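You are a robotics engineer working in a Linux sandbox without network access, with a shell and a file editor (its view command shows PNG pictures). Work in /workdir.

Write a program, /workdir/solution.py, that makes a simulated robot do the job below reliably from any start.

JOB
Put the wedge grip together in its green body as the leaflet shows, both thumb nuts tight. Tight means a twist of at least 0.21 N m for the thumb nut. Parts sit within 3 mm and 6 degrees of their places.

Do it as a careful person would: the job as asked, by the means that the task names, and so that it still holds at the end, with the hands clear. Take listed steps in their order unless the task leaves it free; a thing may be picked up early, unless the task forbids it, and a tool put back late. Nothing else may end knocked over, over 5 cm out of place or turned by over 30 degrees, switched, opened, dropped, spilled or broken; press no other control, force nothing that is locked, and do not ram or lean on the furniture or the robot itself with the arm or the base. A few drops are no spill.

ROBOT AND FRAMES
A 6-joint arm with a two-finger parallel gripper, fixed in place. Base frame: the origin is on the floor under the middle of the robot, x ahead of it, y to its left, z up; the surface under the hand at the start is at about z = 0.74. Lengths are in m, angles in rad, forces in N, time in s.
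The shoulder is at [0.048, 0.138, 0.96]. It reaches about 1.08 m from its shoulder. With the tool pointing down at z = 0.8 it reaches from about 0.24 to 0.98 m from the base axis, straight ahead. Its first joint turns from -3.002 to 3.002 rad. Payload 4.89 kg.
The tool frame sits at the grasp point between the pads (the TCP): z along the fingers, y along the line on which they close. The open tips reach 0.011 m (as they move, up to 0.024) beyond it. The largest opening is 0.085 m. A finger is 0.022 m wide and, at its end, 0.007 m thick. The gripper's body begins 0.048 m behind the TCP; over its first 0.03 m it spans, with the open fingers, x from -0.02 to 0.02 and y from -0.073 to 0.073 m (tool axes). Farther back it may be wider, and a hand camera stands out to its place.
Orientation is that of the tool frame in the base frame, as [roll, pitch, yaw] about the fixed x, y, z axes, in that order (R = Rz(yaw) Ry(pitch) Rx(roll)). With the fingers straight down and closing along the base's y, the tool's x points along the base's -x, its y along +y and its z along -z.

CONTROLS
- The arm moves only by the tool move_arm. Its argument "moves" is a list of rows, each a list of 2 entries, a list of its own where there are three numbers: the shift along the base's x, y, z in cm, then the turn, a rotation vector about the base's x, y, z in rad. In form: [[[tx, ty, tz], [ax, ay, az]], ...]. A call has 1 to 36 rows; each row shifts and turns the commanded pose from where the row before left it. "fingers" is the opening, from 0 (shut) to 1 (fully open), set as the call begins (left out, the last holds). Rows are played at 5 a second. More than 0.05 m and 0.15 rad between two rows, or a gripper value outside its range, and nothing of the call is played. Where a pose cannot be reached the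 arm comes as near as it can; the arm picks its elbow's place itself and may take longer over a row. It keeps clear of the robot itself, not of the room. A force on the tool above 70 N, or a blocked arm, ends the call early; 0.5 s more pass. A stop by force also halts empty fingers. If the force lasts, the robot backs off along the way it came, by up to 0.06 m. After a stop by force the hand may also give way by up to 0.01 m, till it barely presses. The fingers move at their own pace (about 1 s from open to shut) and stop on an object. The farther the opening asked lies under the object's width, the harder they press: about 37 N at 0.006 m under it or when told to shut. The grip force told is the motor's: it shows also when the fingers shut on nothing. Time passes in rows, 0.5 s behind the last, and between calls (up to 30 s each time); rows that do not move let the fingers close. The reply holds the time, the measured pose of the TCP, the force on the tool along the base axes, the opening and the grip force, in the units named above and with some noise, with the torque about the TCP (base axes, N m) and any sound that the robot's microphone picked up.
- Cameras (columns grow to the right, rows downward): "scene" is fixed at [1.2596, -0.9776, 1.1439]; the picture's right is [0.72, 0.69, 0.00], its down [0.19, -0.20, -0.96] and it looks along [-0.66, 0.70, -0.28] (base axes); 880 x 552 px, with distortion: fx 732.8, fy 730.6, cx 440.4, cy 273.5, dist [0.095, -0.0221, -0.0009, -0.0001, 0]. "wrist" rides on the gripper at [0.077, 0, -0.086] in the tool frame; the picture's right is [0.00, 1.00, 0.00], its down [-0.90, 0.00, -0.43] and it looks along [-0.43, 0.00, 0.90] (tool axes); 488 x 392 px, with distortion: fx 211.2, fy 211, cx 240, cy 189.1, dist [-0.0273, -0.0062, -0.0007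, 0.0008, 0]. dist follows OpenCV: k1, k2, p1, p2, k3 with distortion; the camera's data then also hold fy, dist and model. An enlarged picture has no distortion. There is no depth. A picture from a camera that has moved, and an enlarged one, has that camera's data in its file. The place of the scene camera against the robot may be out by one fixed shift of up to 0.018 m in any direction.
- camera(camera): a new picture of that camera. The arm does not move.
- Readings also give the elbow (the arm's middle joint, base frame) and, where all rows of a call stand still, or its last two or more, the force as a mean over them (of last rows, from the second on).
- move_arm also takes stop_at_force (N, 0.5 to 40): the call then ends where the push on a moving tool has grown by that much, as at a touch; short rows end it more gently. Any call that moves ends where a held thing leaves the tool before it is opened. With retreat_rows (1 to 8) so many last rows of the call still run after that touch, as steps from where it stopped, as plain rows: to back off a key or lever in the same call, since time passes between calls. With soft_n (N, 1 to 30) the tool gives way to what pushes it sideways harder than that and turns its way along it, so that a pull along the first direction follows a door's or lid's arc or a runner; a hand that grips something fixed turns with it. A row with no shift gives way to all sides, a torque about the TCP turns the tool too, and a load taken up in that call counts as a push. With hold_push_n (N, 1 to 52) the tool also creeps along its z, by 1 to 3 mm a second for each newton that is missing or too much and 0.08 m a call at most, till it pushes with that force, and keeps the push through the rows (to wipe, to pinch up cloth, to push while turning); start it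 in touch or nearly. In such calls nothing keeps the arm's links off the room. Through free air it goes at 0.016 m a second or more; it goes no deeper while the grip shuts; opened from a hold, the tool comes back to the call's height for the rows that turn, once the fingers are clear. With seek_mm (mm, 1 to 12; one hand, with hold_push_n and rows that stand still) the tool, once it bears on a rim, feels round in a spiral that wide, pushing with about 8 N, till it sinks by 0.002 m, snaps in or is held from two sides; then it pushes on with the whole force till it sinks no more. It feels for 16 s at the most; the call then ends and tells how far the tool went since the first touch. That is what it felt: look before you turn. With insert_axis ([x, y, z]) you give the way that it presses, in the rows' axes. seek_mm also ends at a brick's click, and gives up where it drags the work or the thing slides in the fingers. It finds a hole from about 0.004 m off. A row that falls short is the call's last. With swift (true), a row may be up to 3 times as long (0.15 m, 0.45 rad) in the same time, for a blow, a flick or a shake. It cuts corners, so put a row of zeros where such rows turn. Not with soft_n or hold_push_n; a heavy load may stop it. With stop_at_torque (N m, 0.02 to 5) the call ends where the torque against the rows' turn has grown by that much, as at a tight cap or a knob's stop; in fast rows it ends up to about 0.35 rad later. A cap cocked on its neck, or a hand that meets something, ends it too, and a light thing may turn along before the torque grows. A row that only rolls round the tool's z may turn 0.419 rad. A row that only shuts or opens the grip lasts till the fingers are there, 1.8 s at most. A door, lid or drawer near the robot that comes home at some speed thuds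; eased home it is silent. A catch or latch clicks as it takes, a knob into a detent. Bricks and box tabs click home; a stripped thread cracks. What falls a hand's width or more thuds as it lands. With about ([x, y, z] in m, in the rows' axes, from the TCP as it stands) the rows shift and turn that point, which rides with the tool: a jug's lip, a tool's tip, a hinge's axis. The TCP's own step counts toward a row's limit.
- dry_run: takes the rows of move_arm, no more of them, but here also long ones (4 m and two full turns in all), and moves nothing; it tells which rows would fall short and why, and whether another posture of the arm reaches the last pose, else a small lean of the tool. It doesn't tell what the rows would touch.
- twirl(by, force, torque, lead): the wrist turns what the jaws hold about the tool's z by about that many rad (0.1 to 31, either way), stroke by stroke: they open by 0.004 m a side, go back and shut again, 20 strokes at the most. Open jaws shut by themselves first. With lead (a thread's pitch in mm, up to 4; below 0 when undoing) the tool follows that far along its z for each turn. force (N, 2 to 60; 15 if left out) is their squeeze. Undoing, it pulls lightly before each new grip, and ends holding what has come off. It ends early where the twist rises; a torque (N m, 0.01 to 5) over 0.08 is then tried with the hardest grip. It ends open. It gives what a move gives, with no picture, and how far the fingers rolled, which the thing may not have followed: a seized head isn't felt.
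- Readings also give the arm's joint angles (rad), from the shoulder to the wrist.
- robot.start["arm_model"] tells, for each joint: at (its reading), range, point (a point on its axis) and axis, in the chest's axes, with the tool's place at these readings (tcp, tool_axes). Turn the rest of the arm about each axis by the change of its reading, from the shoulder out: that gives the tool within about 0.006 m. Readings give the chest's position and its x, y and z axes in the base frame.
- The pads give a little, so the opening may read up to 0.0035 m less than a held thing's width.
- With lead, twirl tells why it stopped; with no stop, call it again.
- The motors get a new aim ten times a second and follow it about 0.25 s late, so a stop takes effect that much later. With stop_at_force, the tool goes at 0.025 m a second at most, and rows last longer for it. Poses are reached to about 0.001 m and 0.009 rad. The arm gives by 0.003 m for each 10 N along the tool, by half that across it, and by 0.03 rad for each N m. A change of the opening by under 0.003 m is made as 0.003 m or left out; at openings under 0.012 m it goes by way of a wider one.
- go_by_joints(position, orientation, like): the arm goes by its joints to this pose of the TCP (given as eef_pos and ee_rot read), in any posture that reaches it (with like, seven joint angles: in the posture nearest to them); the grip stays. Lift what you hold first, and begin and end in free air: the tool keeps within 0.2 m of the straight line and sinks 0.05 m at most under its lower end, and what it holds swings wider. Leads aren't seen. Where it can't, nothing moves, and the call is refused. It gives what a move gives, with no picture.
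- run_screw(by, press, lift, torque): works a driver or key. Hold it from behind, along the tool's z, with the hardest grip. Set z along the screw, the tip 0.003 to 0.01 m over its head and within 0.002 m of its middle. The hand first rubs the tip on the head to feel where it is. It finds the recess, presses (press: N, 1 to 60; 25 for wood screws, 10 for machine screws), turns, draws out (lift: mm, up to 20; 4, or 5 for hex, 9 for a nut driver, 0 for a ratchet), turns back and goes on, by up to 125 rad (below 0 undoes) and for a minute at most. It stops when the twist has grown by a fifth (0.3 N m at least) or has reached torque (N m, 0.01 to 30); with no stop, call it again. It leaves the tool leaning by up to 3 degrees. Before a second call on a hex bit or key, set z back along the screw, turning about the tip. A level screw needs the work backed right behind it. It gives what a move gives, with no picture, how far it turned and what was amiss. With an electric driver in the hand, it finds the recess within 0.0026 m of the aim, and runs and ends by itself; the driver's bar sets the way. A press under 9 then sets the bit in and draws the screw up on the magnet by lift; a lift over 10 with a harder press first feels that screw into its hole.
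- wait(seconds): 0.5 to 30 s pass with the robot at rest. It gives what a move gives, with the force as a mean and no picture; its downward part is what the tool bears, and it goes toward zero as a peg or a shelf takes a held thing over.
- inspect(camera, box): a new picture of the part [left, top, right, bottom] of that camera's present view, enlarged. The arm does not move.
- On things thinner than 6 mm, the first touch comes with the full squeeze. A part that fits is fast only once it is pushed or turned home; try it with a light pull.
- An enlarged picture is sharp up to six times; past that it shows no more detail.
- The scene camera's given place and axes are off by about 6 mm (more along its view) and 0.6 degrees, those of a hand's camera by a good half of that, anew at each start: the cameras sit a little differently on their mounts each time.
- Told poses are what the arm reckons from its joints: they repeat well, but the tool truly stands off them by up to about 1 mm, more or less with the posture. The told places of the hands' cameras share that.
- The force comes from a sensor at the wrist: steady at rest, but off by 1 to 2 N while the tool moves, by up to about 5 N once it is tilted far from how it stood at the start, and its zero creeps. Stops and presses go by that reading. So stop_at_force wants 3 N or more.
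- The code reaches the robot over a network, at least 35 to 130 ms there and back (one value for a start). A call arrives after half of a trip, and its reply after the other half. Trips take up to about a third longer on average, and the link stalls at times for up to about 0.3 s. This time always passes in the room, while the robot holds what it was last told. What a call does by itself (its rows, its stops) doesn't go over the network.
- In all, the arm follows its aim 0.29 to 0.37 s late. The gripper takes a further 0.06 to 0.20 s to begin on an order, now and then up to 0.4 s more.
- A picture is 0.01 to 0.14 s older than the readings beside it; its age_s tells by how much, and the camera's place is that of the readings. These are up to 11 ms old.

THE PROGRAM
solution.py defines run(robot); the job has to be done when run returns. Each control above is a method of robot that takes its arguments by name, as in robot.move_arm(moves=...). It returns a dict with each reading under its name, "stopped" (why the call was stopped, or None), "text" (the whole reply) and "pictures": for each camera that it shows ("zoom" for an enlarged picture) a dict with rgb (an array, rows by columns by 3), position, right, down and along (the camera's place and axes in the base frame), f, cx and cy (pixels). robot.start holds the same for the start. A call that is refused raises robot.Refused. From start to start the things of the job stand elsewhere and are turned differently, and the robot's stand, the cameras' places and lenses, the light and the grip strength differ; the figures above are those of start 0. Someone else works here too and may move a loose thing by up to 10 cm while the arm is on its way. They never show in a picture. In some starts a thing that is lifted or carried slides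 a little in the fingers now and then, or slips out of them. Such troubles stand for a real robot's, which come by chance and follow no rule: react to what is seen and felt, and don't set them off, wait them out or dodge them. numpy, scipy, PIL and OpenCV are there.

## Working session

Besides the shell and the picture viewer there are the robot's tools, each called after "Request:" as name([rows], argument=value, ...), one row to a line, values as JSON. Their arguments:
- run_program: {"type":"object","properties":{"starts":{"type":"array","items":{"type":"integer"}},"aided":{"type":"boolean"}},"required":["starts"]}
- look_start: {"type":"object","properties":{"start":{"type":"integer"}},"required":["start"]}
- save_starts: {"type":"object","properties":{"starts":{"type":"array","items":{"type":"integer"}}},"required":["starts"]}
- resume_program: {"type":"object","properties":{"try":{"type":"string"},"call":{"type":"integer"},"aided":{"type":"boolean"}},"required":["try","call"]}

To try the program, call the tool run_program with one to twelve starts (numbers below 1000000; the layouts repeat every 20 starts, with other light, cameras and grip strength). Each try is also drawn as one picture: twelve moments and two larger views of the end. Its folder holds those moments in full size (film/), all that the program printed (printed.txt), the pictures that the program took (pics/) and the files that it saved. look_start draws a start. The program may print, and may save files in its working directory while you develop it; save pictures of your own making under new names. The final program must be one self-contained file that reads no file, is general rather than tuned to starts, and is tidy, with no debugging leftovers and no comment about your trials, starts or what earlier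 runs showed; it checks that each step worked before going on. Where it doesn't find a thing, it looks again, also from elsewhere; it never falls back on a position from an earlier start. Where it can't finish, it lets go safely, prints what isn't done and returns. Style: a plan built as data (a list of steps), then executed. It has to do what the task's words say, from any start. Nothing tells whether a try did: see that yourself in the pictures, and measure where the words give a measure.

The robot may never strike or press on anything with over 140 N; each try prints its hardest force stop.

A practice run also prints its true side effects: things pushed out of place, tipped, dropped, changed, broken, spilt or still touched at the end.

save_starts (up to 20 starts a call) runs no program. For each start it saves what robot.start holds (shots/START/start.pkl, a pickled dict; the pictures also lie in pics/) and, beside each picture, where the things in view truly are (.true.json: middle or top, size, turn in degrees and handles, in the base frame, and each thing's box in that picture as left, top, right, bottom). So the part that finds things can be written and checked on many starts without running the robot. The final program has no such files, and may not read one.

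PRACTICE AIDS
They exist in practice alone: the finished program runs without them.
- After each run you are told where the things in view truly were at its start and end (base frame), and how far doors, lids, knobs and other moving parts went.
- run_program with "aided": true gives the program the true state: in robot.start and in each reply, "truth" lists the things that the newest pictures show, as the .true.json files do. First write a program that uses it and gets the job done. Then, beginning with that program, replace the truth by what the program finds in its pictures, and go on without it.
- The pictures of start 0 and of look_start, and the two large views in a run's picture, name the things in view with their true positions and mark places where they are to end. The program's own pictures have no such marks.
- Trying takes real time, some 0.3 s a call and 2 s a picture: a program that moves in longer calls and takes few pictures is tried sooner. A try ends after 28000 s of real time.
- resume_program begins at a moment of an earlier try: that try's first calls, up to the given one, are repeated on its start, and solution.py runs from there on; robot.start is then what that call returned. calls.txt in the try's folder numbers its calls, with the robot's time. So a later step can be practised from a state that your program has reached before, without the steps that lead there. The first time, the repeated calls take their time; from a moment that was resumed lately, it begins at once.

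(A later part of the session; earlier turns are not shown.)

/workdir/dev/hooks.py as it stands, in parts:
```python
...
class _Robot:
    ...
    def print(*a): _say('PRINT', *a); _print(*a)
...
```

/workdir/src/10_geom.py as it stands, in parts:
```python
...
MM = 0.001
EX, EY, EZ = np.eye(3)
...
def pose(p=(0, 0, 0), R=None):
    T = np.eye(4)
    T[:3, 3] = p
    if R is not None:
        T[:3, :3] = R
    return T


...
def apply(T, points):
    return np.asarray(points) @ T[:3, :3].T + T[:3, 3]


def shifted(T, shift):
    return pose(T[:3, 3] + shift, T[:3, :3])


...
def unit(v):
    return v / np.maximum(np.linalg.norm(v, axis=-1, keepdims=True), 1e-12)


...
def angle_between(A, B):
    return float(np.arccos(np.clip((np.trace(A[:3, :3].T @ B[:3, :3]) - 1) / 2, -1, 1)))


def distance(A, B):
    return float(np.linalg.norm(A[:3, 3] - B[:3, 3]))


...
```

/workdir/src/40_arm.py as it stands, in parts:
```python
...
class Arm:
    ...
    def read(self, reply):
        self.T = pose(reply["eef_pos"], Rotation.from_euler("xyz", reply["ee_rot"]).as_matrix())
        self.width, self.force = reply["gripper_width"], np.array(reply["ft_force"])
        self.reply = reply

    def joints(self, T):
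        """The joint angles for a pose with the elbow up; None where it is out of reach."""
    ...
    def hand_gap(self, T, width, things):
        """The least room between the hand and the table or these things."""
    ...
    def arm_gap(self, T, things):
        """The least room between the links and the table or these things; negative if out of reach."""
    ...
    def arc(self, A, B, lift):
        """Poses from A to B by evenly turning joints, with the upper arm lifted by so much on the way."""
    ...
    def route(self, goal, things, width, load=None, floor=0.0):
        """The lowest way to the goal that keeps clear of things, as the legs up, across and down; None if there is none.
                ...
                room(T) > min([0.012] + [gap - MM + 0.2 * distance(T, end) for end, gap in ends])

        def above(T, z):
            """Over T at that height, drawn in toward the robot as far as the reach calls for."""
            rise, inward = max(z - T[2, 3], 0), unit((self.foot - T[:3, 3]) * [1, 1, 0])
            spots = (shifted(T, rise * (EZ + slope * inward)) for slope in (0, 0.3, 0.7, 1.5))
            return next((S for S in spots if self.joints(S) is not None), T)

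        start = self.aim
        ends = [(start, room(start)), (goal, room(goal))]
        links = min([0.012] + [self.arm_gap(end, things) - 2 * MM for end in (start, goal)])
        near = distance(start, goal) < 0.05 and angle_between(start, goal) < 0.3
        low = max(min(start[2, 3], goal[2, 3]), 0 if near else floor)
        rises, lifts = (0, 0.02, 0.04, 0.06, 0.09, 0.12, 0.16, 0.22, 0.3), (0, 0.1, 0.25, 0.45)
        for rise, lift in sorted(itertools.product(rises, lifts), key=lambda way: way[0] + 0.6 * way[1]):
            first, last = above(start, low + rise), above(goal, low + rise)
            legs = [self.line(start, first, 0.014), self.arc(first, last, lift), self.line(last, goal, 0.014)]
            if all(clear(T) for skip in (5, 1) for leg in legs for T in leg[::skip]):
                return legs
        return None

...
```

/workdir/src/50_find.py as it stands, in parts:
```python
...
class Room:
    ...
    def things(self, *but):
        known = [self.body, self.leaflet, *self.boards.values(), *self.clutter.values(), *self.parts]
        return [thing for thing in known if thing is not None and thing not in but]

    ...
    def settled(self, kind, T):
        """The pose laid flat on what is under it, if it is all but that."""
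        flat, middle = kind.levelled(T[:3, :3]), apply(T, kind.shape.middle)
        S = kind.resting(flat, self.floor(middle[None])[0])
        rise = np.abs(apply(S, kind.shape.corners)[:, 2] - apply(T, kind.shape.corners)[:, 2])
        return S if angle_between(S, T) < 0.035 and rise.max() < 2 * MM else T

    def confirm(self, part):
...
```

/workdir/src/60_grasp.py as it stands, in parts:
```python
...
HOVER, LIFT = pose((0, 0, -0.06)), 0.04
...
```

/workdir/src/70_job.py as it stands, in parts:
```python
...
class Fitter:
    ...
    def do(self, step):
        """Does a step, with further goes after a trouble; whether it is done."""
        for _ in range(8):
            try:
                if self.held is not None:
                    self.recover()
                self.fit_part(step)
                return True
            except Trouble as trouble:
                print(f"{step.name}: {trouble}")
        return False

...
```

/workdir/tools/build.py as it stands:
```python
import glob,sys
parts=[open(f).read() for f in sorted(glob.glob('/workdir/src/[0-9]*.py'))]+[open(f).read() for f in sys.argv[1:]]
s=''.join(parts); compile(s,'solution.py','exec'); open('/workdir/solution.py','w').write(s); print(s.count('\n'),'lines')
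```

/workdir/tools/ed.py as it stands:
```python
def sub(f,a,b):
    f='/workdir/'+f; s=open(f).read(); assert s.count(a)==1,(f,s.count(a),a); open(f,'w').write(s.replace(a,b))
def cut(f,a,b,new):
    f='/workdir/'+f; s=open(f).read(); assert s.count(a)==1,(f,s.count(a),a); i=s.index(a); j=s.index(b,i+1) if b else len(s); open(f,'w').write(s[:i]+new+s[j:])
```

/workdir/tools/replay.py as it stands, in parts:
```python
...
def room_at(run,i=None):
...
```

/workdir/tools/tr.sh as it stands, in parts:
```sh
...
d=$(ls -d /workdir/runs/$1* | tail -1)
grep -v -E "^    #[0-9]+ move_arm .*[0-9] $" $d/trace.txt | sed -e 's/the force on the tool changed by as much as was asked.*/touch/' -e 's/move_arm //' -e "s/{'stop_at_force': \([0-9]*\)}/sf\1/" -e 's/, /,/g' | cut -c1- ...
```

```bash
cd /workdir && for s in 1 3; do echo == $s; grep -E "STEP|look_at_grip|TROUBLE|SEAT|  take |'fingers': 0.0" runs/014_start$s/trace.txt | sed -e 's/move_arm //' -e 's/, /,/g' | awk '/look_at_grip/{if(p)next; p=1} /STEP|take/{p=0} {print}' | sed -e 's/views.*err/err/' -e 's/pick.*//' -e 's/.*fingers.*\] w/      shut/' | cut -c1-150 | head -62; done
```

```text
== 1
STEP pusher block # 39
      shut 0.0 18.6 
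  take TROUBLE the fingers shut to 0.000 m on the pusher block
  take TROUBLE the pusher block was not where it had been seen
      shut 0.0209 23.6 
  take [0.7s #70] cost 0.48 seats True w 21 open 35 rel 29 
  look_at_grip [0.5s #74] grip [0.5,0.3,32.4][179.9,0.1,179.8] err[0.5,-0.0,-0.8] yaw -45.0 tilt 0
  SEAT pusher block off [0.3,-0.3,-0.1] deg 0.2 err[0.0,-0.4,-0.2] yaw -45.0 tilt 0
STEP right jaw carrier # 85
      shut 0.0317 23.7 
  take [0.4s #94] cost 0.64 seats True w 32 open 46 rel 37 
  look_at_grip [0.4s #98] grip [4.5,2.9,30.7][-179.7,0.2,76.2] err[-0.2,0.3,-0.8] yaw 135.0 tilt 0
  SEAT right jaw carrier off [0.1,-0.2,0.1] deg 0.3 err[0.3,0.2,-0.0] yaw 135.0 tilt 0
STEP left jaw carrier # 109
      shut 0.0317 23.9 
  take [0.4s #118] cost 0.64 seats True w 32 open 46 rel 37 
  look_at_grip [0.4s #122] grip [4.1,-1.8,30.5][-0.2,0.1,-76.4] err[0.0,0.4,0.3] yaw -45.0 tilt 180
  SEAT left jaw carrier off [0.0,-0.3,0.1] deg 0.5 err[-0.3,0.3,0.2] yaw -45.0 tilt 180
STEP right toothed jaw # 133
      shut 0.04 23.4 
  take [0.4s #142] cost 0.54 seats True w 40 open 54 rel 48 
  look_at_grip [0.5s #146] grip [4.4,0.2,32.8][-179.8,0.1,-0.1] err[0.4,0.4,-0.4] yaw 135.0 tilt 1
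  SEAT right toothed jaw off [0.1,-0.6,-0.1] deg 0.3 err[0.4,-0.1,0.4] yaw 135.0 tilt 0
STEP left toothed jaw # 158
      shut 0.04 23.5 
  take [0.5s #167] cost 0.56 seats True w 40 open 54 rel 48 
  look_at_grip [0.5s #171] grip [-4.0,-0.1,33.0][-180.0,0.0,179.9] err[0.8,-0.2,-0.4] yaw -45.0 tilt 1
  SEAT left toothed jaw off [-0.1,-0.5,-0.1] deg 0.6 err[-0.1,0.4,0.5] yaw -45.0 tilt 0
STEP right guide pin # 182
      shut 0.0099 24.1 
  take [0.5s #191] cost 0.32 seats True w 10 open 24 rel 18 
  look_at_grip [0.4s #195] grip [-3.2,-0.0,34.5][-179.5,-0.3,-0.0] err[0.6,-0.3,0.2] yaw 63.0 tilt 1
  SEAT right guide pin off [0.4,-0.3,-0.1] deg 0.8 err[0.5,0.5,-0.0] yaw 63.0 tilt 0
STEP left guide pin # 206
      shut 0.0099 23.3 
  take [0.5s #215] cost 0.32 seats True w 10 open 24 rel 18 
  look_at_grip [0.4s #219] grip [3.7,0.0,34.8][179.9,0.1,-179.8] err[0.9,-0.2,0.3] yaw 59.0 tilt 0
  SEAT left guide pin off [0.3,-0.4,-0.2] deg 0.4 err[-0.1,0.3,-0.2] yaw 58.0 tilt 0
STEP right keeper plate # 230
      shut 0.044 23.3 
  take [0.5s #239] cost 0.50 seats True w 44 open 58 rel 52 
  look_at_grip [0.5s #243] grip [-26.2,0.1,19.5][180.0,0.1,-0.2] err[0.8,-0.2,-0.3] yaw 135.0 tilt 0
  SEAT right keeper plate off [-0.3,-0.0,-0.3] deg 0.8 err[0.8,-0.1,0.1] yaw 135.0 tilt 1
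STEP left keeper plate # 254
      shut 0.044 23.8 
  take [0.4s #263] cost 0.47 seats True w 44 open 58 rel 52 
  look_at_grip [0.4s #267] grip [27.0,-0.0,19.9][-179.9,-0.1,180.0] err[-0.2,-0.5,-0.7] yaw -45.0 tilt 0
  SEAT left keeper plate off [-0.2,-0.2,-0.2] deg 0.9 err[0.2,-0.3,0.1] yaw -45.0 tilt 1
STEP right thumb nut # 278
      shut 0.0288 23.6 
  take [0.5s #287] cost 0.01 seats True w 29 open 43 rel 37 
  look_at_grip [0.4s #291] grip [0.1,0.6,21.2][180.0,0.3,178.8] err[0.4,0.8,-0.2] yaw 121.0 tilt 0
  SEAT right thumb nut off [0.3,0.2,-0.3] deg 2.2 err[-0.3,-0.2,0.2] yaw 93.0 tilt 0
STEP left thumb nut # 304
      shut 0.0299 23.7 
  take [0.5s #312] cost 0.02 seats True w 29 open 43 rel 37 
  insert TROUBLE the arm was stopped on its way (stopped in row 11: the held thing left the tool; the commanded pose is now the measured one)
      shut 0.0288 24.1 
  take [0.5s #331] cost 0.59 seats False w 29 open 43 rel 43 
  set_down TROUBLE the arm was stopped on its way (stopped in row 7: the held thing left the tool; the commanded pose is now the measured one)
      shut 0.0299 24.0 
  take [5.5s #350] cost 0.88 seats False w 29 open 43 rel 43 
== 3
STEP pusher block # 35
      shut 0.0208 32.6 
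  take [0.5s #44] cost 0.49 seats True w 21 open 35 rel 29 
  look_at_grip [0.5s #48] grip [-0.2,-0.5,28.7][179.2,1.1,-179.8] err[-0.5,0.3,-0.0] yaw 135.0 tilt 1
  insert TROUBLE the pusher block has shifted too far in the fingers
      shut 0.0208 32.5 
  take [0.5s #66] cost 0.50 seats True w 21 open 35 rel 29 
  look_at_grip [0.5s #70] grip [0.4,-0.3,31.2][179.7,-0.4,-179.9] err[-0.3,-0.1,0.7] yaw 135.0 tilt 0
  SEAT pusher block off [-0.5,-0.7,-0.1] deg 0.8 err[0.7,-0.1,0.4] yaw 135.0 tilt 0
STEP right jaw carrier # 81
  take TROUBLE there is no clear way to the jaw carrier
      shut 0.0601 32.7 
  take [0.4s #92] cost 0.82 seats False w 60 open 74 rel 74 
  look_at_grip [0.4s #95] grip [-5.2,-0.1,12.7][179.9,-29.6,-179.9] err[0.3,0.3,0.2] yaw -5.0 tilt 0
      shut 0.0316 33.2 
  take [0.4s #109] cost 0.65 seats True w 32 open 46 rel 37 
  look_at_grip [0.4s #113] grip [4.2,2.4,30.8][-179.7,0.1,76.4] err[0.1,0.8,0.6] yaw 135.0 tilt 0
  SEAT right jaw carrier off [-0.2,-0.1,0.1] deg 0.4 err[0.3,0.9,0.3] yaw 135.0 tilt 0
STEP left jaw carrier # 124
      shut 0.032 32.8 
  take [0.5s #133] cost 0.63 seats True w 32 open 46 rel 37 
  look_at_grip [0.4s #137] grip [3.5,-1.9,29.8][-0.5,-0.2,-76.5] err[-0.0,0.3,0.7] yaw -45.0 tilt 180
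  SEAT left jaw carrier off [-0.2,0.3,0.1] deg 0.3 err[0.4,0.3,0.5] yaw -45.0 tilt 180
STEP right toothed jaw # 148
      shut 0.04 32.8 
  take [0.4s #157] cost 0.57 seats True w 40 open 54 rel 48 
  look_at_grip [0.5s #161] grip [5.6,0.2,33.5][-179.8,0.1,-0.3] err[0.6,0.8,0.6] yaw 136.0 tilt 0
  SEAT right toothed jaw off [-0.7,-0.7,-0.2] deg 0.6 err[0.7,0.1,0.6] yaw 135.0 tilt 0
STEP left toothed jaw # 172
      shut 0.04 32.8 
  take [0.5s #181] cost 0.73 seats True w 40 open 54 rel 48 
  look_at_grip [0.5s #185] grip [5.0,0.4,34.6][179.9,0.1,0.0] err[-0.4,0.2,0.4] yaw -45.0 tilt 0
  SEAT left toothed jaw off [-0.1,-0.2,0.1] deg 0.4 err[-0.1,0.8,0.9] yaw -45.0 tilt 0
STEP right guide pin # 196
      shut 0.01 33.2 
  take [0.6s #205] cost 0.33 seats True w 10 open 24 rel 18 
  look_at_grip [0.3s #209] grip [-4.6,0.1,33.6][179.6,0.3,0.3] err[0.1,0.1,0.4] yaw 46.0 tilt 1
  SEAT right guide pin off [-0.2,-0.4,0.3] deg 0.2 err[-0.5,0.8,0.7] yaw 46.0 tilt 0
STEP left guide pin # 224
      shut 0.01 32.7 
  take [0.6s #233] cost 0.32 seats True w 10 open 24 rel 18 
  look_at_grip [0.4s #237] grip [4.4,0.3,33.0][-179.7,-0.5,-179.8] err[0.2,0.5,0.3] yaw 43.0 tilt 0
  SEAT left guide pin off [0.1,-0.2,0.4] deg 0.2 err[-0.3,1.4,0.9] yaw 42.0 tilt 0
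STEP right keeper plate # 248
      shut 0.0439 32.3 
  take [0.6s #257] cost 0.39 seats True w 44 open 58 rel 52 
  look_at_grip [0.5s #261] grip [-26.2,-0.0,18.9][179.6,-0.0,-0.2] err[-0.1,0.6,0.9] yaw 135.0 tilt 0
  SEAT right keeper plate off [-0.3,-0.2,0.2] deg 0.9 err[0.2,0.6,1.1] yaw 135.0 tilt 1
STEP left keeper plate # 272
      shut 0.0439 32.4 
  take [0.4s #281] cost 0.45 seats True w 44 open 58 rel 52 
  look_at_grip [0.5s #285] grip [27.3,-0.0,18.3][-179.5,-0.4,179.9] err[0.0,-0.3,0.8] yaw -45.0 tilt 0
  SEAT left keeper plate off [-0.1,-0.1,0.2] deg 1.0 err[0.7,0.1,0.8] yaw -46.0 tilt 1
STEP right thumb nut # 296
      shut 0.0279 32.3 
  take [0.5s #305] cost 0.01 seats True w 29 open 43 rel 37 
  look_at_grip [0.3s #309] grip [-1.4,0.3,20.4][179.9,-0.3,-171.8] err[0.0,0.8,0.4] yaw 81.0 tilt 0
  SEAT right thumb nut off [0.2,0.0,0.1] deg 10.0 err[-0.4,0.4,0.7] yaw 49.0 tilt 0
STEP left thumb nut # 322
      shut 0.0279 32.7 
  take [0.5s #332] cost 0.02 seats True w 29 open 43 rel 37 
  look_at_grip [0.3s #336] grip [-0.2,0.2,20.9][179.8,-0.2,-172.0] err[-0.1,0.4,0.4] yaw -9.0 tilt 0
```

```bash
cd /workdir && awk '/STEP pusher/{f=1} /STEP left jaw carrier/{f=0} f' runs/014_start3/trace.txt | sed -e 's/move_arm //' -e 's/, /,/g' | grep -v "^      " | cut -c1-200 | head -58 | tail -58 | grep -v "reckon\|leaflet"; awk '/STEP pusher/{f=1} /STEP right jaw carrier/{f=0} f' runs/014_start2/trace.txt | sed -e 's/move_arm //' -e 's/, /,/g' | grep -v "^    " | cut -c1-200 | head -14; grep -h "  leaflet" runs/014_start*/trace.txt
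```

```text
STEP pusher block # 35
  choose [0.3s #35] cost 0.49 seats True w 21 open 35 rel 29 pick [688.1,195.8,797.9][180.0,0.0,123.6] end [543.7,332.1,805.8][-179.9,0.1,135.0]
    #36 11  t 66.2 [674.3,229.8,877.2] F [0.0,0.0,0.2] w 0.0852 0.0 
  examine [0.1s #37] True pusher block [688.0,196.6,762.8][-1.3,-1.3,123.8] views [25] [0.88] err[0.0,1.6,-2.2] yaw 124.0 tilt 0
    #38 5 {'fingers': 0.41} t 69.0 [674.3,229.8,877.2] F [0.1,0.0,0.3] w 0.0352 0.0 
    #39 25  t 74.8 [687.6,194.6,855.5] F [-0.2,0.4,0.4] w 0.0352 0.2 
  examine [0.1s #40] True pusher block [688.8,195.5,762.5][-0.3,-1.3,123.7] views [25,26] [0.61,0.83] err[0.8,0.5,-2.5] yaw 124.0 tilt 0
    #41 2  t 76.2 [688.9,194.2,855.4] F [0.2,-0.1,0.0] w 0.0352 0.1 
    #42 17 {'stop_at_force': 6} t 80.3 [689.3,195.7,794.3] F [-0.2,-0.1,0.6] w 0.0352 0.1 
    #43 5 {'fingers': 0.0} t 82.7 [689.3,195.7,794.4] F [-0.2,-0.2,0.6] w 0.0208 32.6 
    #44 12 {'stop_at_force': 18} t 85.8 [690.0,195.4,833.8] F [-0.1,0.1,-6.4] w 0.0208 33.0 
  take [0.5s #44] cost 0.49 seats True w 21 open 35 rel 29 pick [689.0,194.8,795.1][179.7,-1.3,123.7] end [543.7,332.1,805.8][-179.9,0.1,135.0]
    #45 13  t 89.3 [543.8,332.8,842.7] F [0.0,-0.3,-5.9] w 0.0208 32.5 
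  look_at_grip [0.5s #48] grip [-0.2,-0.5,28.7][179.2,1.1,-179.8] views [28,29] [0.53,0.82] err[-0.5,0.3,-0.0] yaw 135.0 tilt 1
  insert TROUBLE the pusher block has shifted too far in the fingers
PRINT pusher block: the pusher block has shifted too far in the fingers
    #49 3  t 91.5 [543.8,332.8,842.8] F [-0.1,-0.1,-6.3] w 0.0208 33.1 
    #50 7 {'stop_at_force': 18} t 93.6 [543.3,332.8,862.0] F [0.1,0.3,-6.2] w 0.0208 33.1 
    #51 12  t 96.9 [622.8,523.5,810.5] F [-0.2,0.2,-6.0] w 0.0208 32.9 
  look_at_grip [0.5s #53] grip [-1.2,-0.2,29.5][179.3,1.0,-179.8] views [30,31] [0.75,0.76] err[0.3,0.1,-0.0] yaw 135.0 tilt 0
    #54 2  t 98.7 [622.1,523.0,806.4] F [-0.3,0.3,-5.4] w 0.0208 32.8 
    #55 11 {'stop_at_force': 4} t 100.7 [621.7,523.1,786.4] F [-0.1,0.2,-4.8] w 0.0208 32.9 stopped in row 7: the force on the tool changed by as much as was asked; the commanded pose now lies on the 
    #56 3 {'fingers': 0.408} t 102.5 [621.7,523.1,786.4] F [0.0,-0.1,0.4] w 0.0345 0.1 
    #57 8 {'stop_at_force': 12} t 104.8 [622.1,521.9,812.0] F [0.1,0.2,0.4] w 0.0345 0.0 
    #58 3  t 106.1 [621.9,521.9,841.6] F [0.1,0.1,-0.1] w 0.0345 0.1 
  set_down [0.6s #58] 
  recover [0.6s #58] 
  choose [0.3s #58] cost 0.50 seats True w 21 open 35 rel 29 pick [622.3,522.8,789.5][-179.8,-0.0,134.7] end [543.7,331.8,806.0][-180.0,0.1,134.9]
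    #59 11  t 109.6 [573.7,521.8,822.9] F [-1.0,0.3,1.1] w 0.0345 0.1 
  examine [0.1s #60] True pusher block [622.4,523.4,757.2][0.0,-0.0,-45.2] views [32] [0.86] err[0.4,0.4,0.2] yaw 135.0 tilt 0
    #61 11  t 112.8 [622.1,523.4,850.2] F [-0.2,0.1,0.2] w 0.0345 0.0 
  examine [0.1s #62] True pusher block [621.9,523.0,757.2][0.0,0.0,-45.2] views [32,33] [0.48,0.86] err[-0.1,0.0,0.2] yaw 135.0 tilt 0
    #63 2  t 114.2 [622.2,523.4,850.2] F [-0.3,0.8,0.0] w 0.0345 0.1 
    #64 17 {'stop_at_force': 6} t 118.4 [621.8,523.3,789.1] F [-0.2,-0.5,0.5] w 0.0345 0.2 
    #65 5 {'fingers': 0.0} t 120.5 [621.7,523.3,789.2] F [-0.5,-0.6,1.1] w 0.0208 32.5 
    #66 12 {'stop_at_force': 18} t 123.6 [622.2,523.3,828.0] F [-0.3,-0.3,-6.3] w 0.0208 33.0 
  take [0.5s #66] cost 0.50 seats True w 21 open 35 rel 29 pick [621.9,523.0,789.8][180.0,-0.0,134.8] end [543.7,331.8,806.0][-180.0,0.1,134.9]
    #67 12  t 126.9 [543.2,331.9,842.9] F [-0.2,0.2,-6.0] w 0.0208 32.6 
  look_at_grip [0.5s #70] grip [0.4,-0.3,31.2][179.7,-0.4,-179.9] views [35,36] [0.51,0.83] err[-0.3,-0.1,0.7] yaw 135.0 tilt 0
    #71 2  t 129.0 [543.8,331.9,832.0] F [-0.5,0.2,-5.8] w 0.0208 32.7 
  look_at_grip [0.5s #74] grip [0.5,-0.4,31.9][179.7,-0.4,-179.9] views [38,39] [0.58,0.82] err[0.5,-0.1,0.1] yaw 135.0 tilt 0
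    #75 2  t 131.1 [543.7,331.8,832.0] F [-0.5,0.2,-5.9] w 0.0208 32.9 
    #76 9 {'stop_at_force': 8} t 133.6 [544.7,331.5,805.0] F [-0.3,0.0,-0.3] w 0.0208 32.6 
  insert [1.4s #76] height -0.3
    #77 3 {'fingers': 0.34} t 136.0 [544.4,331.4,805.0] F [-0.4,-0.3,0.7] w 0.0296 0.0 
    #78 8 {'stop_at_force': 12} t 138.3 [544.3,331.3,828.6] F [-0.4,0.1,0.1] w 0.0296 0.1 
    #79 3  t 139.7 [544.2,331.4,858.4] F [-0.3,0.1,0.0] w 0.0296 0.0 
  SEAT pusher block off [-0.5,-0.7,-0.1] deg 0.8 views [40,41] err[0.7,-0.1,0.4] yaw 135.0 tilt 0
STEP right jaw carrier # 81
  choose [3.4s #81] cost 0.85 seats False w 60 open 74 rel 74 pick [933.9,162.2,770.7][175.4,28.8,-136.6] end [612.4,534.7,765.2][180.0,45.0,130.0]
    #82 15  t 147.3 [926.6,157.0,854.0] F [-0.1,-0.2,-0.1] w 0.0296 0.2 
  examine [0.0s #83] True jaw carrier [940.2,169.2,760.6][3.4,14.8,46.4] views [42] [0.91] err[0.1,0.1,0.9] yaw 47.0 tilt 16
    #84 5 {'fingers': 0.868} t 149.8 [926.6,156.9,854.1] F [-0.1,-0.1,-0.1] w 0.0744 0.2 
  take TROUBLE there is no clear way to the jaw carrier
PRINT right jaw carrier: there is no clear way to the jaw carrier
STEP pusher block # 37
  choose [1.1s #37] cost 1.54 seats False w 34 open 48 rel 48 pick [519.8,-286.1,774.9][-180.0,-30.0,-176.2] end [761.3,-44.2,795.5][-180.0,60.0,84.8]
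  leaflet [331.1,-122.0,739.5][0.0,-0.0,92.1] 0.0018 [([0.331,-0.121,0.873],92.0)]
  examine [0.1s #40] True pusher block [516.5,-285.2,750.0][90.0,0.0,3.9] views [27] [0.84] err[-0.5,0.8,0.0] yaw -176.0 tilt 90
  leaflet [331.0,-122.0,739.5][0.0,-0.0,92.1] 0.0023 [([0.331,-0.121,0.873],92.0)]
  examine [0.1s #44] True pusher block [516.7,-285.5,750.0][90.0,0.0,3.7] views [27,29] [0.77,0.87] err[-0.3,0.5,0.0] yaw -176.0 tilt 90
  take [0.7s #48] cost 1.54 seats False w 34 open 48 rel 48 pick [519.6,-285.3,775.1][180.0,-30.0,-176.3] end [761.3,-44.2,795.5][-180.0,60.0,84.8]
  look_at_grip [0.4s #51] grip [-9.8,0.4,22.1][-90.4,29.6,179.6] views [30,31] [0.41,0.66] err[0.0,-0.1,-0.4] yaw 33.0 tilt 90
  set_down [0.7s #56] 
  choose [0.4s #56] cost 0.63 seats False w 21 open 35 rel 35 pick [749.9,-68.3,798.9][-179.6,30.0,174.8] end [759.6,-62.9,766.0][180.0,-60.0,-95.2]
  examine [0.1s #58] True pusher block [759.3,-69.9,792.5][-6.5,-89.9,1.8] views [32] [0.74] err[-0.7,0.1,-0.5] yaw -76.0 tilt 90
  take TROUBLE there is no clear way to the pusher block
PRINT pusher block: there is no clear way to the pusher block
  choose [1.6s #59] cost 0.83 seats False w 21 open 35 rel 35 pick [748.3,-69.0,811.7][-180.0,29.9,175.3] end [760.8,-50.1,767.7][180.0,-60.0,-95.2]
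  leaflet [339.0, -205.8, 740.1][0.0, -0.0, 91.3] 0.0078 []
  leaflet [340.4, -206.2, 740.1][0.0, -0.1, 91.1] 0.0011 []
  leaflet [340.6, -207.3, 740.1][0.0, -0.1, 91.2] 0.0023 [([0.34, -0.207, 0.873], 91.0)]
  leaflet [331.1, -122.0, 739.5][0.0, -0.0, 92.1] 0.0018 [([0.331, -0.121, 0.873], 92.0)]
  leaflet [331.0, -122.0, 739.5][0.0, -0.0, 92.1] 0.0023 [([0.331, -0.121, 0.873], 92.0)]
  leaflet [331.4, -122.1, 739.6][0.0, -0.1, 92.1] 0.01 [([0.331, -0.121, 0.873], 92.0)]
  leaflet [330.5, -121.1, 739.6][0.0, -0.1, 92.2] 0.0014 [([0.331, -0.121, 0.873], 92.0)]
  leaflet [330.6, -120.4, 739.6][0.1, -0.1, 92.0] -0.001 [([0.332, -0.121, 0.873], 92.0)]
  leaflet [329.7, -120.2, 739.6][0.1, -0.1, 92.0] 0.0036 []
  leaflet [334.6, -120.9, 739.6][0.1, -0.1, 90.9] -0.0004 []
  leaflet [335.2, -121.4, 739.6][0.1, -0.2, 90.9] 0.0107 [([0.337, -0.121, 0.873], 91.0)]
```

```bash
cd /workdir && export OMP_NUM_THREADS=1 && cat > /tmp/t3.py <<'EOF'
exec(open('/workdir/tools/replay.py').read())
def P(p,e): return pose(np.array(p)*MM, Rotation.from_euler('xyz',e,degrees=True).as_matrix())
for run,i,T,w in (('014_start3',42,P([933.9,162.2,770.7],[175.4,28.8,-136.6]),0.0744),('014_start2',32,P([749.9,-68.3,798.9],[-179.6,30.0,174.8]),0.035)):
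    L,room,i=room_at(run,i); arm=room.arm; arm.aim=L[i]['T']; arm.width=w
    goal=T@HOVER; th=room.things()
    print(arm.joints(arm.aim).round(2), arm.joints(goal).round(2), arm.route(goal,th,w,None,arm.table+.095) is not None)
    print('ends', [(round(arm.hand_gap(S,w,th),4), round(arm.arm_gap(S,th),4)) for S in (arm.aim,goal)])
    for rise in (0,0.04,0.12):
        z=max(min(arm.aim[2,3],goal[2,3]),arm.table+.095)+rise
        A=shifted(arm.aim,max(z-arm.aim[2,3],0)*EZ); B=shifted(goal,max(z-goal[2,3],0)*EZ)
        ps=arm.arc(A,B,0)
        print(rise,[(round(arm.hand_gap(S,w,th)*1e3), round(arm.arm_gap(S,th)*1e3)) for S in ps[::5]])
EOF
python /tmp/t3.py
```

```text
[0.03 1.12 0.58 1.7  1.58 2.38] [-0.11  0.94  1.17  2.39  1.14 -0.83] True
ends [(np.float64(0.0467), np.float64(0.0195)), (np.float64(0.0281), np.float64(0.0561))]
0 [(46, 20), (40, 23), (41, 26), (35, 29), (34, 32), (39, 35), (43, 38), (46, 40), (45, 43), (41, 46), (37, 48), (33, 51), (28, 53), (30, 55), (32, 58)]
0.04 [(66, 22), (62, 26), (58, 29), (55, 33), (54, 36), (53, 39), (51, 43), (54, 46), (53, 49), (50, 52), (51, 54), (53, 57), (53, 60), (53, 62), (60, 65)]
0.12 [(200, 20), (198, 25), (196, 30), (193, 35), (191, 39), (188, 43), (186, 47), (184, 51), (183, 55), (182, 59), (181, 62), (182, 66), (183, 69), (187, 72), (191, 75)]
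[-0.28  0.6   1.41  1.99  1.76  1.69] [-0.35  0.52  2.    3.03  1.45 -0.22] False
ends [(np.float64(0.0328), np.float64(0.0707)), (np.float64(0.004), np.float64(0.0729))]
0 [(30, 71), (18, 71), (8, 71), (-1, 72), (-7, 72), (-12, 72), (-8, 73), (-10, 73), (-1, 73)]
0.04 [(31, 71), (24, 72), (20, 74), (17, 75), (15, 77), (13, 78), (13, 79), (14, 80), (19, 81)]
0.12 [(206, 79), (201, 81), (198, 83), (195, 86), (193, 88), (193, 89), (194, 91), (197, 93), (201, 95)]
```

```bash
cd /workdir && export OMP_NUM_THREADS=1 && cat > /tmp/e.py <<'EOF'
exec(open('/workdir/tools/ed.py').read())
cut('src/40_arm.py', '        def above(T, z):', '        start = self.aim', '''        def above(T, z, back):
            """Over T at that height, or back along the tool; drawn in toward the robot as far as the reach calls for."""
            way, inward = T[:3, 2] / min(T[2, 2], -0.5) if back else EZ, unit((self.foot - T[:3, 3]) * [1, 1, 0])
            spots = (shifted(T, max(z - T[2, 3], 0) * (way + slope * inward)) for slope in (0, 0.3, 0.7, 1.5))
            return next((S for S in spots if self.joints(S) is not None), T)

''')
sub('src/40_arm.py', '''        for rise, lift in sorted(itertools.product(rises, lifts), key=lambda way: way[0] + 0.6 * way[1]):
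            first, last = above(start, low + rise), above(goal, low + rise)
''', '''        for rise, lift, *back in sorted(itertools.product(rises, lifts, (0, 1), (0, 1)), key=np.array([1, 0.6, 0.1, 0.1]).dot):
            first, last = above(start, low + rise, back[0]), above(goal, low + rise, back[1])
''')
sub('src/50_find.py', '''        rise = np.abs(apply(S, kind.shape.corners)[:, 2] - apply(T, kind.shape.corners)[:, 2])
        return S if angle_between(S, T) < 0.035 and rise.max() < 2 * MM else T
''', '''        return S if angle_between(S, T) < 0.05 and distance(S, T) < 3.5 * MM else T
''')
sub('src/70_job.py', "for _ in range(8):\n            try:", "for _ in range(16):\n            try:")
EOF
python /tmp/e.py; python tools/build.py dev/hooks.py; python /tmp/t3.py | grep -v "^0\|ends"
```

```text
1852 lines
[0.03 1.12 0.58 1.7  1.58 2.38] [-0.11  0.94  1.17  2.39  1.14 -0.83] True
[-0.28  0.6   1.41  1.99  1.76  1.69] [-0.35  0.52  2.    3.03  1.45 -0.22] True
```

Request:
run_program(starts=[4,6,8,9,10,11], aided=true)

```text
start 4: the program ran to its end; ended at 844 s after 324 calls; force stops 0; side effects: none; picture: runs/015_start4/film.png
truly, at the start (base frame, m): pusher block middle [0.618, 0.222, 0.757], turned 116.0 degrees; jaw carrier middle [0.842, 0.117, 0.765], turned -45.0 degrees; toothed jaw middle [0.872, 0.027, 0.759], turned 26.0 degrees; jaw carrier middle [0.859, 0.24, 0.765], turned 108.0 degrees; toothed jaw middle [0.607, -0.041, 0.759], turned 53.0 degrees; guide pin middle [0.428, 0.421, 0.773], turned 135.0 degrees; keeper plate middle [0.542, 0.55, 0.76], turned -45.0 degrees; guide pin middle [0.385, 0.463, 0.773], turned 135.0 degrees; keeper plate middle [0.49, 0.497, 0.76], turned 135.0 degrees;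 thumb nut middle [0.441, 0.613, 0.758], turned 17.0 degrees; thumb nut middle [0.392, 0.555, 0.758], turned 135.0 degrees; wedge grip leaflet middle [0.443, 0.168, 0.873], turned 133.0 degrees; grip body middle [0.636, 0.353, 0.774], turned 135.0 degrees; pin board middle [0.449, 0.527, 0.754], turned 135.0 degrees; jaw board middle [0.81, 0.166, 0.744], turned 135.0 degrees
truly, at the end (base frame, m): pusher block middle [0.615, 0.332, 0.773], turned 135.0 degrees; jaw carrier middle [0.668, 0.336, 0.773], turned -45.0 degrees; toothed jaw middle [0.634, 0.371, 0.779], turned 135.0 degrees; jaw carrier middle [0.619, 0.386, 0.773], turned 135.0 degrees; toothed jaw middle [0.653, 0.35, 0.779], turned -45.0 degrees; guide pin middle [0.621, 0.384, 0.781], turned 56.0 degrees; keeper plate middle [0.686, 0.319, 0.793], turned -45.0 degrees; guide pin middle [0.666, 0.338, 0.781], turned 44.0 degrees; keeper plate middle [0.602, 0.403, 0.793], turned 135.0 degrees; thumb nut middle [0.699, 0.305, 0.806], turned -124.0 degrees; thumb nut middle [0.588, 0.416, 0.806], turned 37.0 degrees; grip body middle [0.636, 0.353, 0.774], turned 135.0 degrees; jaw board middle [0.81, 0.166, 0.744], turned 135.0 degrees; wedge grip leaflet middle [0.443, 0.168, 0.873], turned 133.0 degrees; pin board middle [0.449, 0.527, 0.754], turned 135.0 degrees
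the wedge grip is together

start 6: the program ran to its end; ended at 971 s after 377 calls; force stops 0; side effects: none; picture: runs/015_start6/film.png
truly, at the start (base frame, m): pusher block middle [0.347, -0.551, 0.757], turned 85.0 degrees; jaw carrier middle [0.574, -0.577, 0.765], turned -92.0 degrees; toothed jaw middle [0.533, -0.467, 0.767], turned 154.0 degrees; jaw carrier middle [0.731, -0.51, 0.762], turned -17.0 degrees; toothed jaw middle [0.745, -0.636, 0.759], turned 134.0 degrees; guide pin middle [0.5, -0.055, 0.773], turned 90.0 degrees; keeper plate middle [0.672, -0.045, 0.76], turned -90.0 degrees; guide pin middle [0.5, 0.005, 0.773], turned 90.0 degrees; keeper plate middle [0.598, -0.045, 0.76], turned 90.0 degrees; thumb nut middle [0.66, 0.065, 0.758], turned 90.0 degrees; thumb nut middle [0.611, 0.065, 0.758], turned -147.0 degrees; pin board middle [0.59, 0.005, 0.754], turned 90.0 degrees; grip body middle [0.599, -0.25, 0.774], turned 90.0 degrees; wedge grip leaflet middle [0.345, -0.27, 0.873], turned 89.0 degrees; blue t-shirt middle [0.539, 0.234, 0.79], its own corners (two of the hem, then the upper outer ends) [[0.497, 0.138, 0.746], [0.515, 0.168, 0.745], [0.579, 0.137, 0.774], [0.565, 0.139, 0.748]], the middle of its top edge [0.56, 0.29, 0.825], 12% lying open; laundry tub middle [0.545, 0.238, 0.78], turned 90.0 degrees
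truly, at the end (base frame, m): pusher block middle [0.569, -0.25, 0.773], turned 90.0 degrees; jaw carrier middle [0.61, -0.285, 0.773], turned -90.0 degrees; toothed jaw middle [0.61, -0.235, 0.779], turned 90.0 degrees; jaw carrier middle [0.61, -0.215, 0.773], turned 90.0 degrees; toothed jaw middle [0.61, -0.265, 0.779], turned -90.0 degrees; guide pin middle [0.611, -0.282, 0.781], turned 14.0 degrees; keeper plate middle [0.61, -0.309, 0.793], turned -90.0 degrees; guide pin middle [0.61, -0.218, 0.781], turned 12.0 degrees; keeper plate middle [0.61, -0.191, 0.793], turned 90.0 degrees; thumb nut middle [0.61, -0.172, 0.806], turned -12.0 degrees; thumb nut middle [0.61, -0.328, 0.806], turned 100.0 degrees; grip body middle [0.599, -0.25, 0.774], turned 90.0 degrees; jaw board middle [0.588, -0.519, 0.744], turned 88.0 degrees; wedge grip leaflet middle [0.345, -0.27, 0.873], turned 89.0 degrees; pin board middle [0.59, 0.005, 0.754], turned 90.0 degrees
pusher block: the pusher block was not where it had been seen
left jaw carrier: the jaw carrier has shifted too far in the fingers
the wedge grip is together

start 8: the program ran to its end; ended at 1049 s after 423 calls; force stops 0; side effects: none; picture: runs/015_start8/film.png
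truly, at the start (base frame, m): pusher block middle [0.667, -0.586, 0.762], turned 115.0 degrees; jaw carrier middle [0.578, -0.513, 0.765], turned -90.0 degrees; toothed jaw middle [0.573, -0.33, 0.748], turned -97.0 degrees; jaw carrier middle [0.505, -0.635, 0.757], turned -111.0 degrees; toothed jaw middle [0.445, -0.365, 0.748], turned 111.0 degrees; guide pin middle [0.5, -0.005, 0.773], turned 90.0 degrees; keeper plate middle [0.672, 0.005, 0.76], turned -90.0 degrees; guide pin middle [0.5, 0.055, 0.773], turned 90.0 degrees; keeper plate middle [0.598, 0.005, 0.76], turned 90.0 degrees; thumb nut middle [0.644, 0.123, 0.758], turned -163.0 degrees; thumb nut middle [0.57, 0.115, 0.758], turned 90.0 degrees; pin board middle [0.59, 0.055, 0.754], turned 90.0 degrees; grip body middle [0.599, -0.2, 0.774], turned 90.0 degrees; wedge grip leaflet middle [0.328, -0.196, 0.873], turned 89.0 degrees; blue t-shirt middle [0.539, 0.284, 0.79], its own corners (two of the hem, then the upper outer ends) [[0.497, 0.188, 0.746], [0.515, 0.218, 0.745], [0.579, 0.187, 0.774], [0.565, 0.189, 0.748]], the middle of its top edge [0.56, 0.34, 0.825], 12% lying open
truly, at the end (base frame, m): pusher block middle [0.569, -0.2, 0.773], turned 90.0 degrees; jaw carrier middle [0.61, -0.235, 0.773], turned -90.0 degrees; toothed jaw middle [0.61, -0.215, 0.779], turned -90.0 degrees; jaw carrier middle [0.61, -0.165, 0.773], turned 90.0 degrees; toothed jaw middle [0.61, -0.185, 0.779], turned 90.0 degrees; guide pin middle [0.61, -0.232, 0.781], turned 35.0 degrees; keeper plate middle [0.61, -0.259, 0.793], turned -90.0 degrees; guide pin middle [0.61, -0.167, 0.781], turned 6.0 degrees; keeper plate middle [0.61, -0.141, 0.793], turned 90.0 degrees; thumb nut middle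 [0.61, -0.278, 0.806], turned 146.0 degrees; thumb nut middle [0.61, -0.122, 0.806], turned -7.0 degrees; grip body middle [0.6, -0.2, 0.774], turned 90.0 degrees; jaw board middle [0.59, -0.455, 0.744], turned 90.0 degrees; wedge grip leaflet middle [0.331, -0.197, 0.873], turned 88.0 degrees; pin board middle [0.59, 0.055, 0.754], turned 90.0 degrees
left toothed jaw: the toothed jaw has left the fingers
left thumb nut: the thumb nut was not where it had been seen
the wedge grip is together

start 9: the program ran to its end; ended at 942 s after 357 calls; force stops 0; side effects: none; picture: runs/015_start9/film.png
truly, at the start (base frame, m): pusher block middle [0.747, 0.222, 0.765], turned -107.0 degrees; jaw carrier middle [0.877, 0.152, 0.765], turned -45.0 degrees; toothed jaw middle [0.924, 0.28, 0.767], turned -162.0 degrees; jaw carrier middle [0.936, 0.052, 0.757], turned -166.0 degrees; toothed jaw middle [0.802, 0.123, 0.767], turned 71.0 degrees; guide pin middle [0.463, 0.456, 0.773], turned 135.0 degrees; keeper plate middle [0.578, 0.585, 0.76], turned -45.0 degrees; guide pin middle [0.421, 0.499, 0.773], turned 135.0 degrees; keeper plate middle [0.525, 0.532, 0.76], turned 135.0 degrees; thumb nut middle [0.491, 0.654, 0.758], turned 135.0 degrees; thumb nut middle [0.428, 0.591, 0.758], turned 135.0 degrees; wedge grip leaflet middle [0.483, 0.209, 0.873], turned 133.0 degrees; jaw board middle [0.845, 0.202, 0.744], turned 135.0 degrees
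truly, at the end (base frame, m): pusher block middle [0.649, 0.368, 0.773], turned 135.0 degrees; jaw carrier middle [0.704, 0.372, 0.773], turned -45.0 degrees; toothed jaw middle [0.689, 0.387, 0.779], turned -46.0 degrees; jaw carrier middle [0.654, 0.421, 0.773], turned 135.0 degrees; toothed jaw middle [0.668, 0.407, 0.779], turned 135.0 degrees; guide pin middle [0.702, 0.374, 0.781], turned 61.0 degrees; keeper plate middle [0.721, 0.355, 0.793], turned -45.0 degrees; guide pin middle [0.656, 0.419, 0.781], turned 48.0 degrees; keeper plate middle [0.637, 0.438, 0.793], turned 135.0 degrees; thumb nut middle [0.624, 0.451, 0.806], turned 78.0 degrees; thumb nut middle [0.734, 0.341, 0.806], turned 55.0 degrees; grip body middle [0.671, 0.389, 0.774], turned 135.0 degrees; jaw board middle [0.845, 0.202, 0.744], turned 135.0 degrees; wedge grip leaflet middle [0.483, 0.209, 0.873], turned 133.0 degrees; pin board middle [0.484, 0.562, 0.754], turned 135.0 degrees
left toothed jaw: the arm was stopped on its way (stopped in row 7: the held thing left the tool; the commanded pose is now the measured one)
the wedge grip is together

start 10: the program ran to its end; ended at 1027 s after 389 calls; force stops 0; side effects: none; picture: runs/015_start10/film.png
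truly, at the start (base frame, m): pusher block middle [0.679, 0.152, 0.75], turned 39.0 degrees; jaw carrier middle [0.842, 0.046, 0.765], turned -45.0 degrees; toothed jaw middle [0.892, 0.207, 0.765], turned 140.0 degrees; jaw carrier middle [0.918, -0.021, 0.757], turned -6.0 degrees; toothed jaw middle [0.961, 0.187, 0.759], turned -130.0 degrees; guide pin middle [0.428, 0.35, 0.773], turned 135.0 degrees; keeper plate middle [0.542, 0.479, 0.76], turned -45.0 degrees; guide pin middle [0.385, 0.392, 0.773], turned 135.0 degrees; keeper plate middle [0.49, 0.426, 0.76], turned 135.0 degrees; thumb nut middle [0.421, 0.527, 0.758], turned -72.0 degrees; thumb nut middle [0.392, 0.484, 0.758], turned 135.0 degrees; blue t-shirt middle [0.251, 0.581, 0.79], its own corners (two of the hem, then the upper outer ends) [[0.289, 0.484, 0.746], [0.281, 0.518, 0.745], [0.348, 0.542, 0.774], [0.337, 0.533, 0.748]], the middle of its top edge [0.226, 0.636, 0.825], 12% lying open; laundry tub middle [0.252, 0.589, 0.78], turned 135.0 degrees; pin board middle [0.449, 0.456, 0.754], turned 135.0 degrees
truly, at the end (base frame, m): pusher block middle [0.614, 0.261, 0.773], turned 135.0 degrees; jaw carrier middle [0.668, 0.265, 0.773], turned -45.0 degrees; toothed jaw middle [0.633, 0.3, 0.779], turned 135.0 degrees; jaw carrier middle [0.619, 0.314, 0.773], turned 135.0 degrees; toothed jaw middle [0.654, 0.28, 0.779], turned -46.0 degrees; guide pin middle [0.621, 0.313, 0.781], turned 60.0 degrees; keeper plate middle [0.685, 0.249, 0.793], turned -45.0 degrees; guide pin middle [0.666, 0.267, 0.781], turned 49.0 degrees; keeper plate middle [0.602, 0.332, 0.793], turned 135.0 degrees; thumb nut middle [0.699, 0.235, 0.806], turned -60.0 degrees; thumb nut middle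 [0.588, 0.345, 0.806], turned 33.0 degrees; grip body middle [0.636, 0.282, 0.774], turned 135.0 degrees; jaw board middle [0.81, 0.095, 0.744], turned 135.0 degrees; wedge grip leaflet middle [0.444, 0.114, 0.873], turned 134.0 degrees; pin board middle [0.449, 0.456, 0.754], turned 135.0 degrees
the wedge grip is together

start 11: the program ran to its end; ended at 579 s after 275 calls; force stops 0; side effects: none; picture: runs/015_start11/film.png
truly, at the start (base frame, m): pusher block middle [0.792, 0.15, 0.765], turned 147.0 degrees; jaw carrier middle [0.889, 0.192, 0.765], turned -33.0 degrees; toothed jaw middle [1.009, 0.316, 0.748], turned 60.0 degrees; jaw carrier middle [0.74, 0.061, 0.757], turned 63.0 degrees; toothed jaw middle [0.725, 0.26, 0.748], turned -5.0 degrees; guide pin middle [0.428, 0.492, 0.773], turned 135.0 degrees; keeper plate middle [0.542, 0.62, 0.76], turned -45.0 degrees; guide pin middle [0.385, 0.534, 0.773], turned 135.0 degrees; keeper plate middle [0.49, 0.568, 0.76], turned 135.0 degrees; thumb nut middle [0.471, 0.663, 0.758], turned 65.0 degrees; thumb nut middle [0.392, 0.626, 0.758], turned 135.0 degrees; wedge grip leaflet middle [0.432, 0.265, 0.873], turned 131.0 degrees; blue t-shirt middle [0.251, 0.723, 0.79], its own corners (two of the hem, then the upper outer ends) [[0.289, 0.626, 0.746], [0.28, 0.659, 0.745], [0.347, 0.683, 0.774], [0.337, 0.675, 0.748]], the middle of its top edge [0.226, 0.777, 0.825], 12% lying open; pin board middle [0.449, 0.598, 0.754], turned 135.0 degrees; laundry tub middle [0.252, 0.73, 0.78], turned 135.0 degrees
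truly, at the end (base frame, m): pusher block middle [0.614, 0.403, 0.773], turned 135.0 degrees; jaw carrier middle [0.668, 0.406, 0.773], turned -45.0 degrees; toothed jaw middle [1.009, 0.316, 0.748], turned 60.0 degrees; jaw carrier middle [0.619, 0.456, 0.773], turned 135.0 degrees; toothed jaw middle [0.634, 0.442, 0.779], turned 135.0 degrees; guide pin middle [0.428, 0.492, 0.773], turned 135.0 degrees; keeper plate middle [0.542, 0.62, 0.76], turned -45.0 degrees; guide pin middle [0.385, 0.534, 0.773], turned 135.0 degrees; keeper plate middle [0.49, 0.568, 0.76], turned 135.0 degrees; thumb nut middle [0.471, 0.663, 0.758], turned 65.0 degrees; thumb nut middle [0.392, 0.626, 0.758], turned 135.0 degrees; jaw board middle [0.847, 0.234, 0.744], turned 147.0 degrees; yellow duster middle [1.048, 0.08, 0.756], its own corners [[1.031, 0.1, 0.74], [0.959, 0.08, 0.757], [1.05, -0.005, 0.711], [1.117, 0.121, 0.741]], 24% lying open; grip body middle [0.636, 0.424, 0.774], turned 135.0 degrees
right toothed jaw: the fingers met something on their way to the toothed jaw
right toothed jaw: the fingers met something on their way to the toothed jaw
left toothed jaw: the fingers met something on their way to the toothed jaw
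left toothed jaw: the fingers met something on their way to the toothed jaw
left toothed jaw: the fingers met something on their way to the toothed jaw
left toothed jaw: the fingers met something on their way to the toothed jaw
left toothed jaw: the fingers met something on their way to the toothed jaw
left toothed jaw: the fingers met something on their way to the toothed jaw
left toothed jaw: the fingers met something on their way to the toothed jaw
left toothed jaw: the fingers met something on their way to the toothed jaw
left toothed jaw: the fingers met something on their way to the toothed jaw
left toothed jaw: the fingers met something on their way to the toothed jaw
left toothed jaw: the fingers met something on their way to the toothed jaw
left toothed jaw: the fingers met something on their way to the toothed jaw
left toothed jaw: the fingers met something on their way to the toothed jaw
left toothed jaw: the fingers met something on their way to the toothed jaw
left toothed jaw: the fingers met something on their way to the toothed jaw
left toothed jaw: the fingers met something on their way to the toothed jaw
not done: left toothed jaw, right guide pin, left guide pin, right keeper plate, left keeper plate, right thumb nut, left thumb nut
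```

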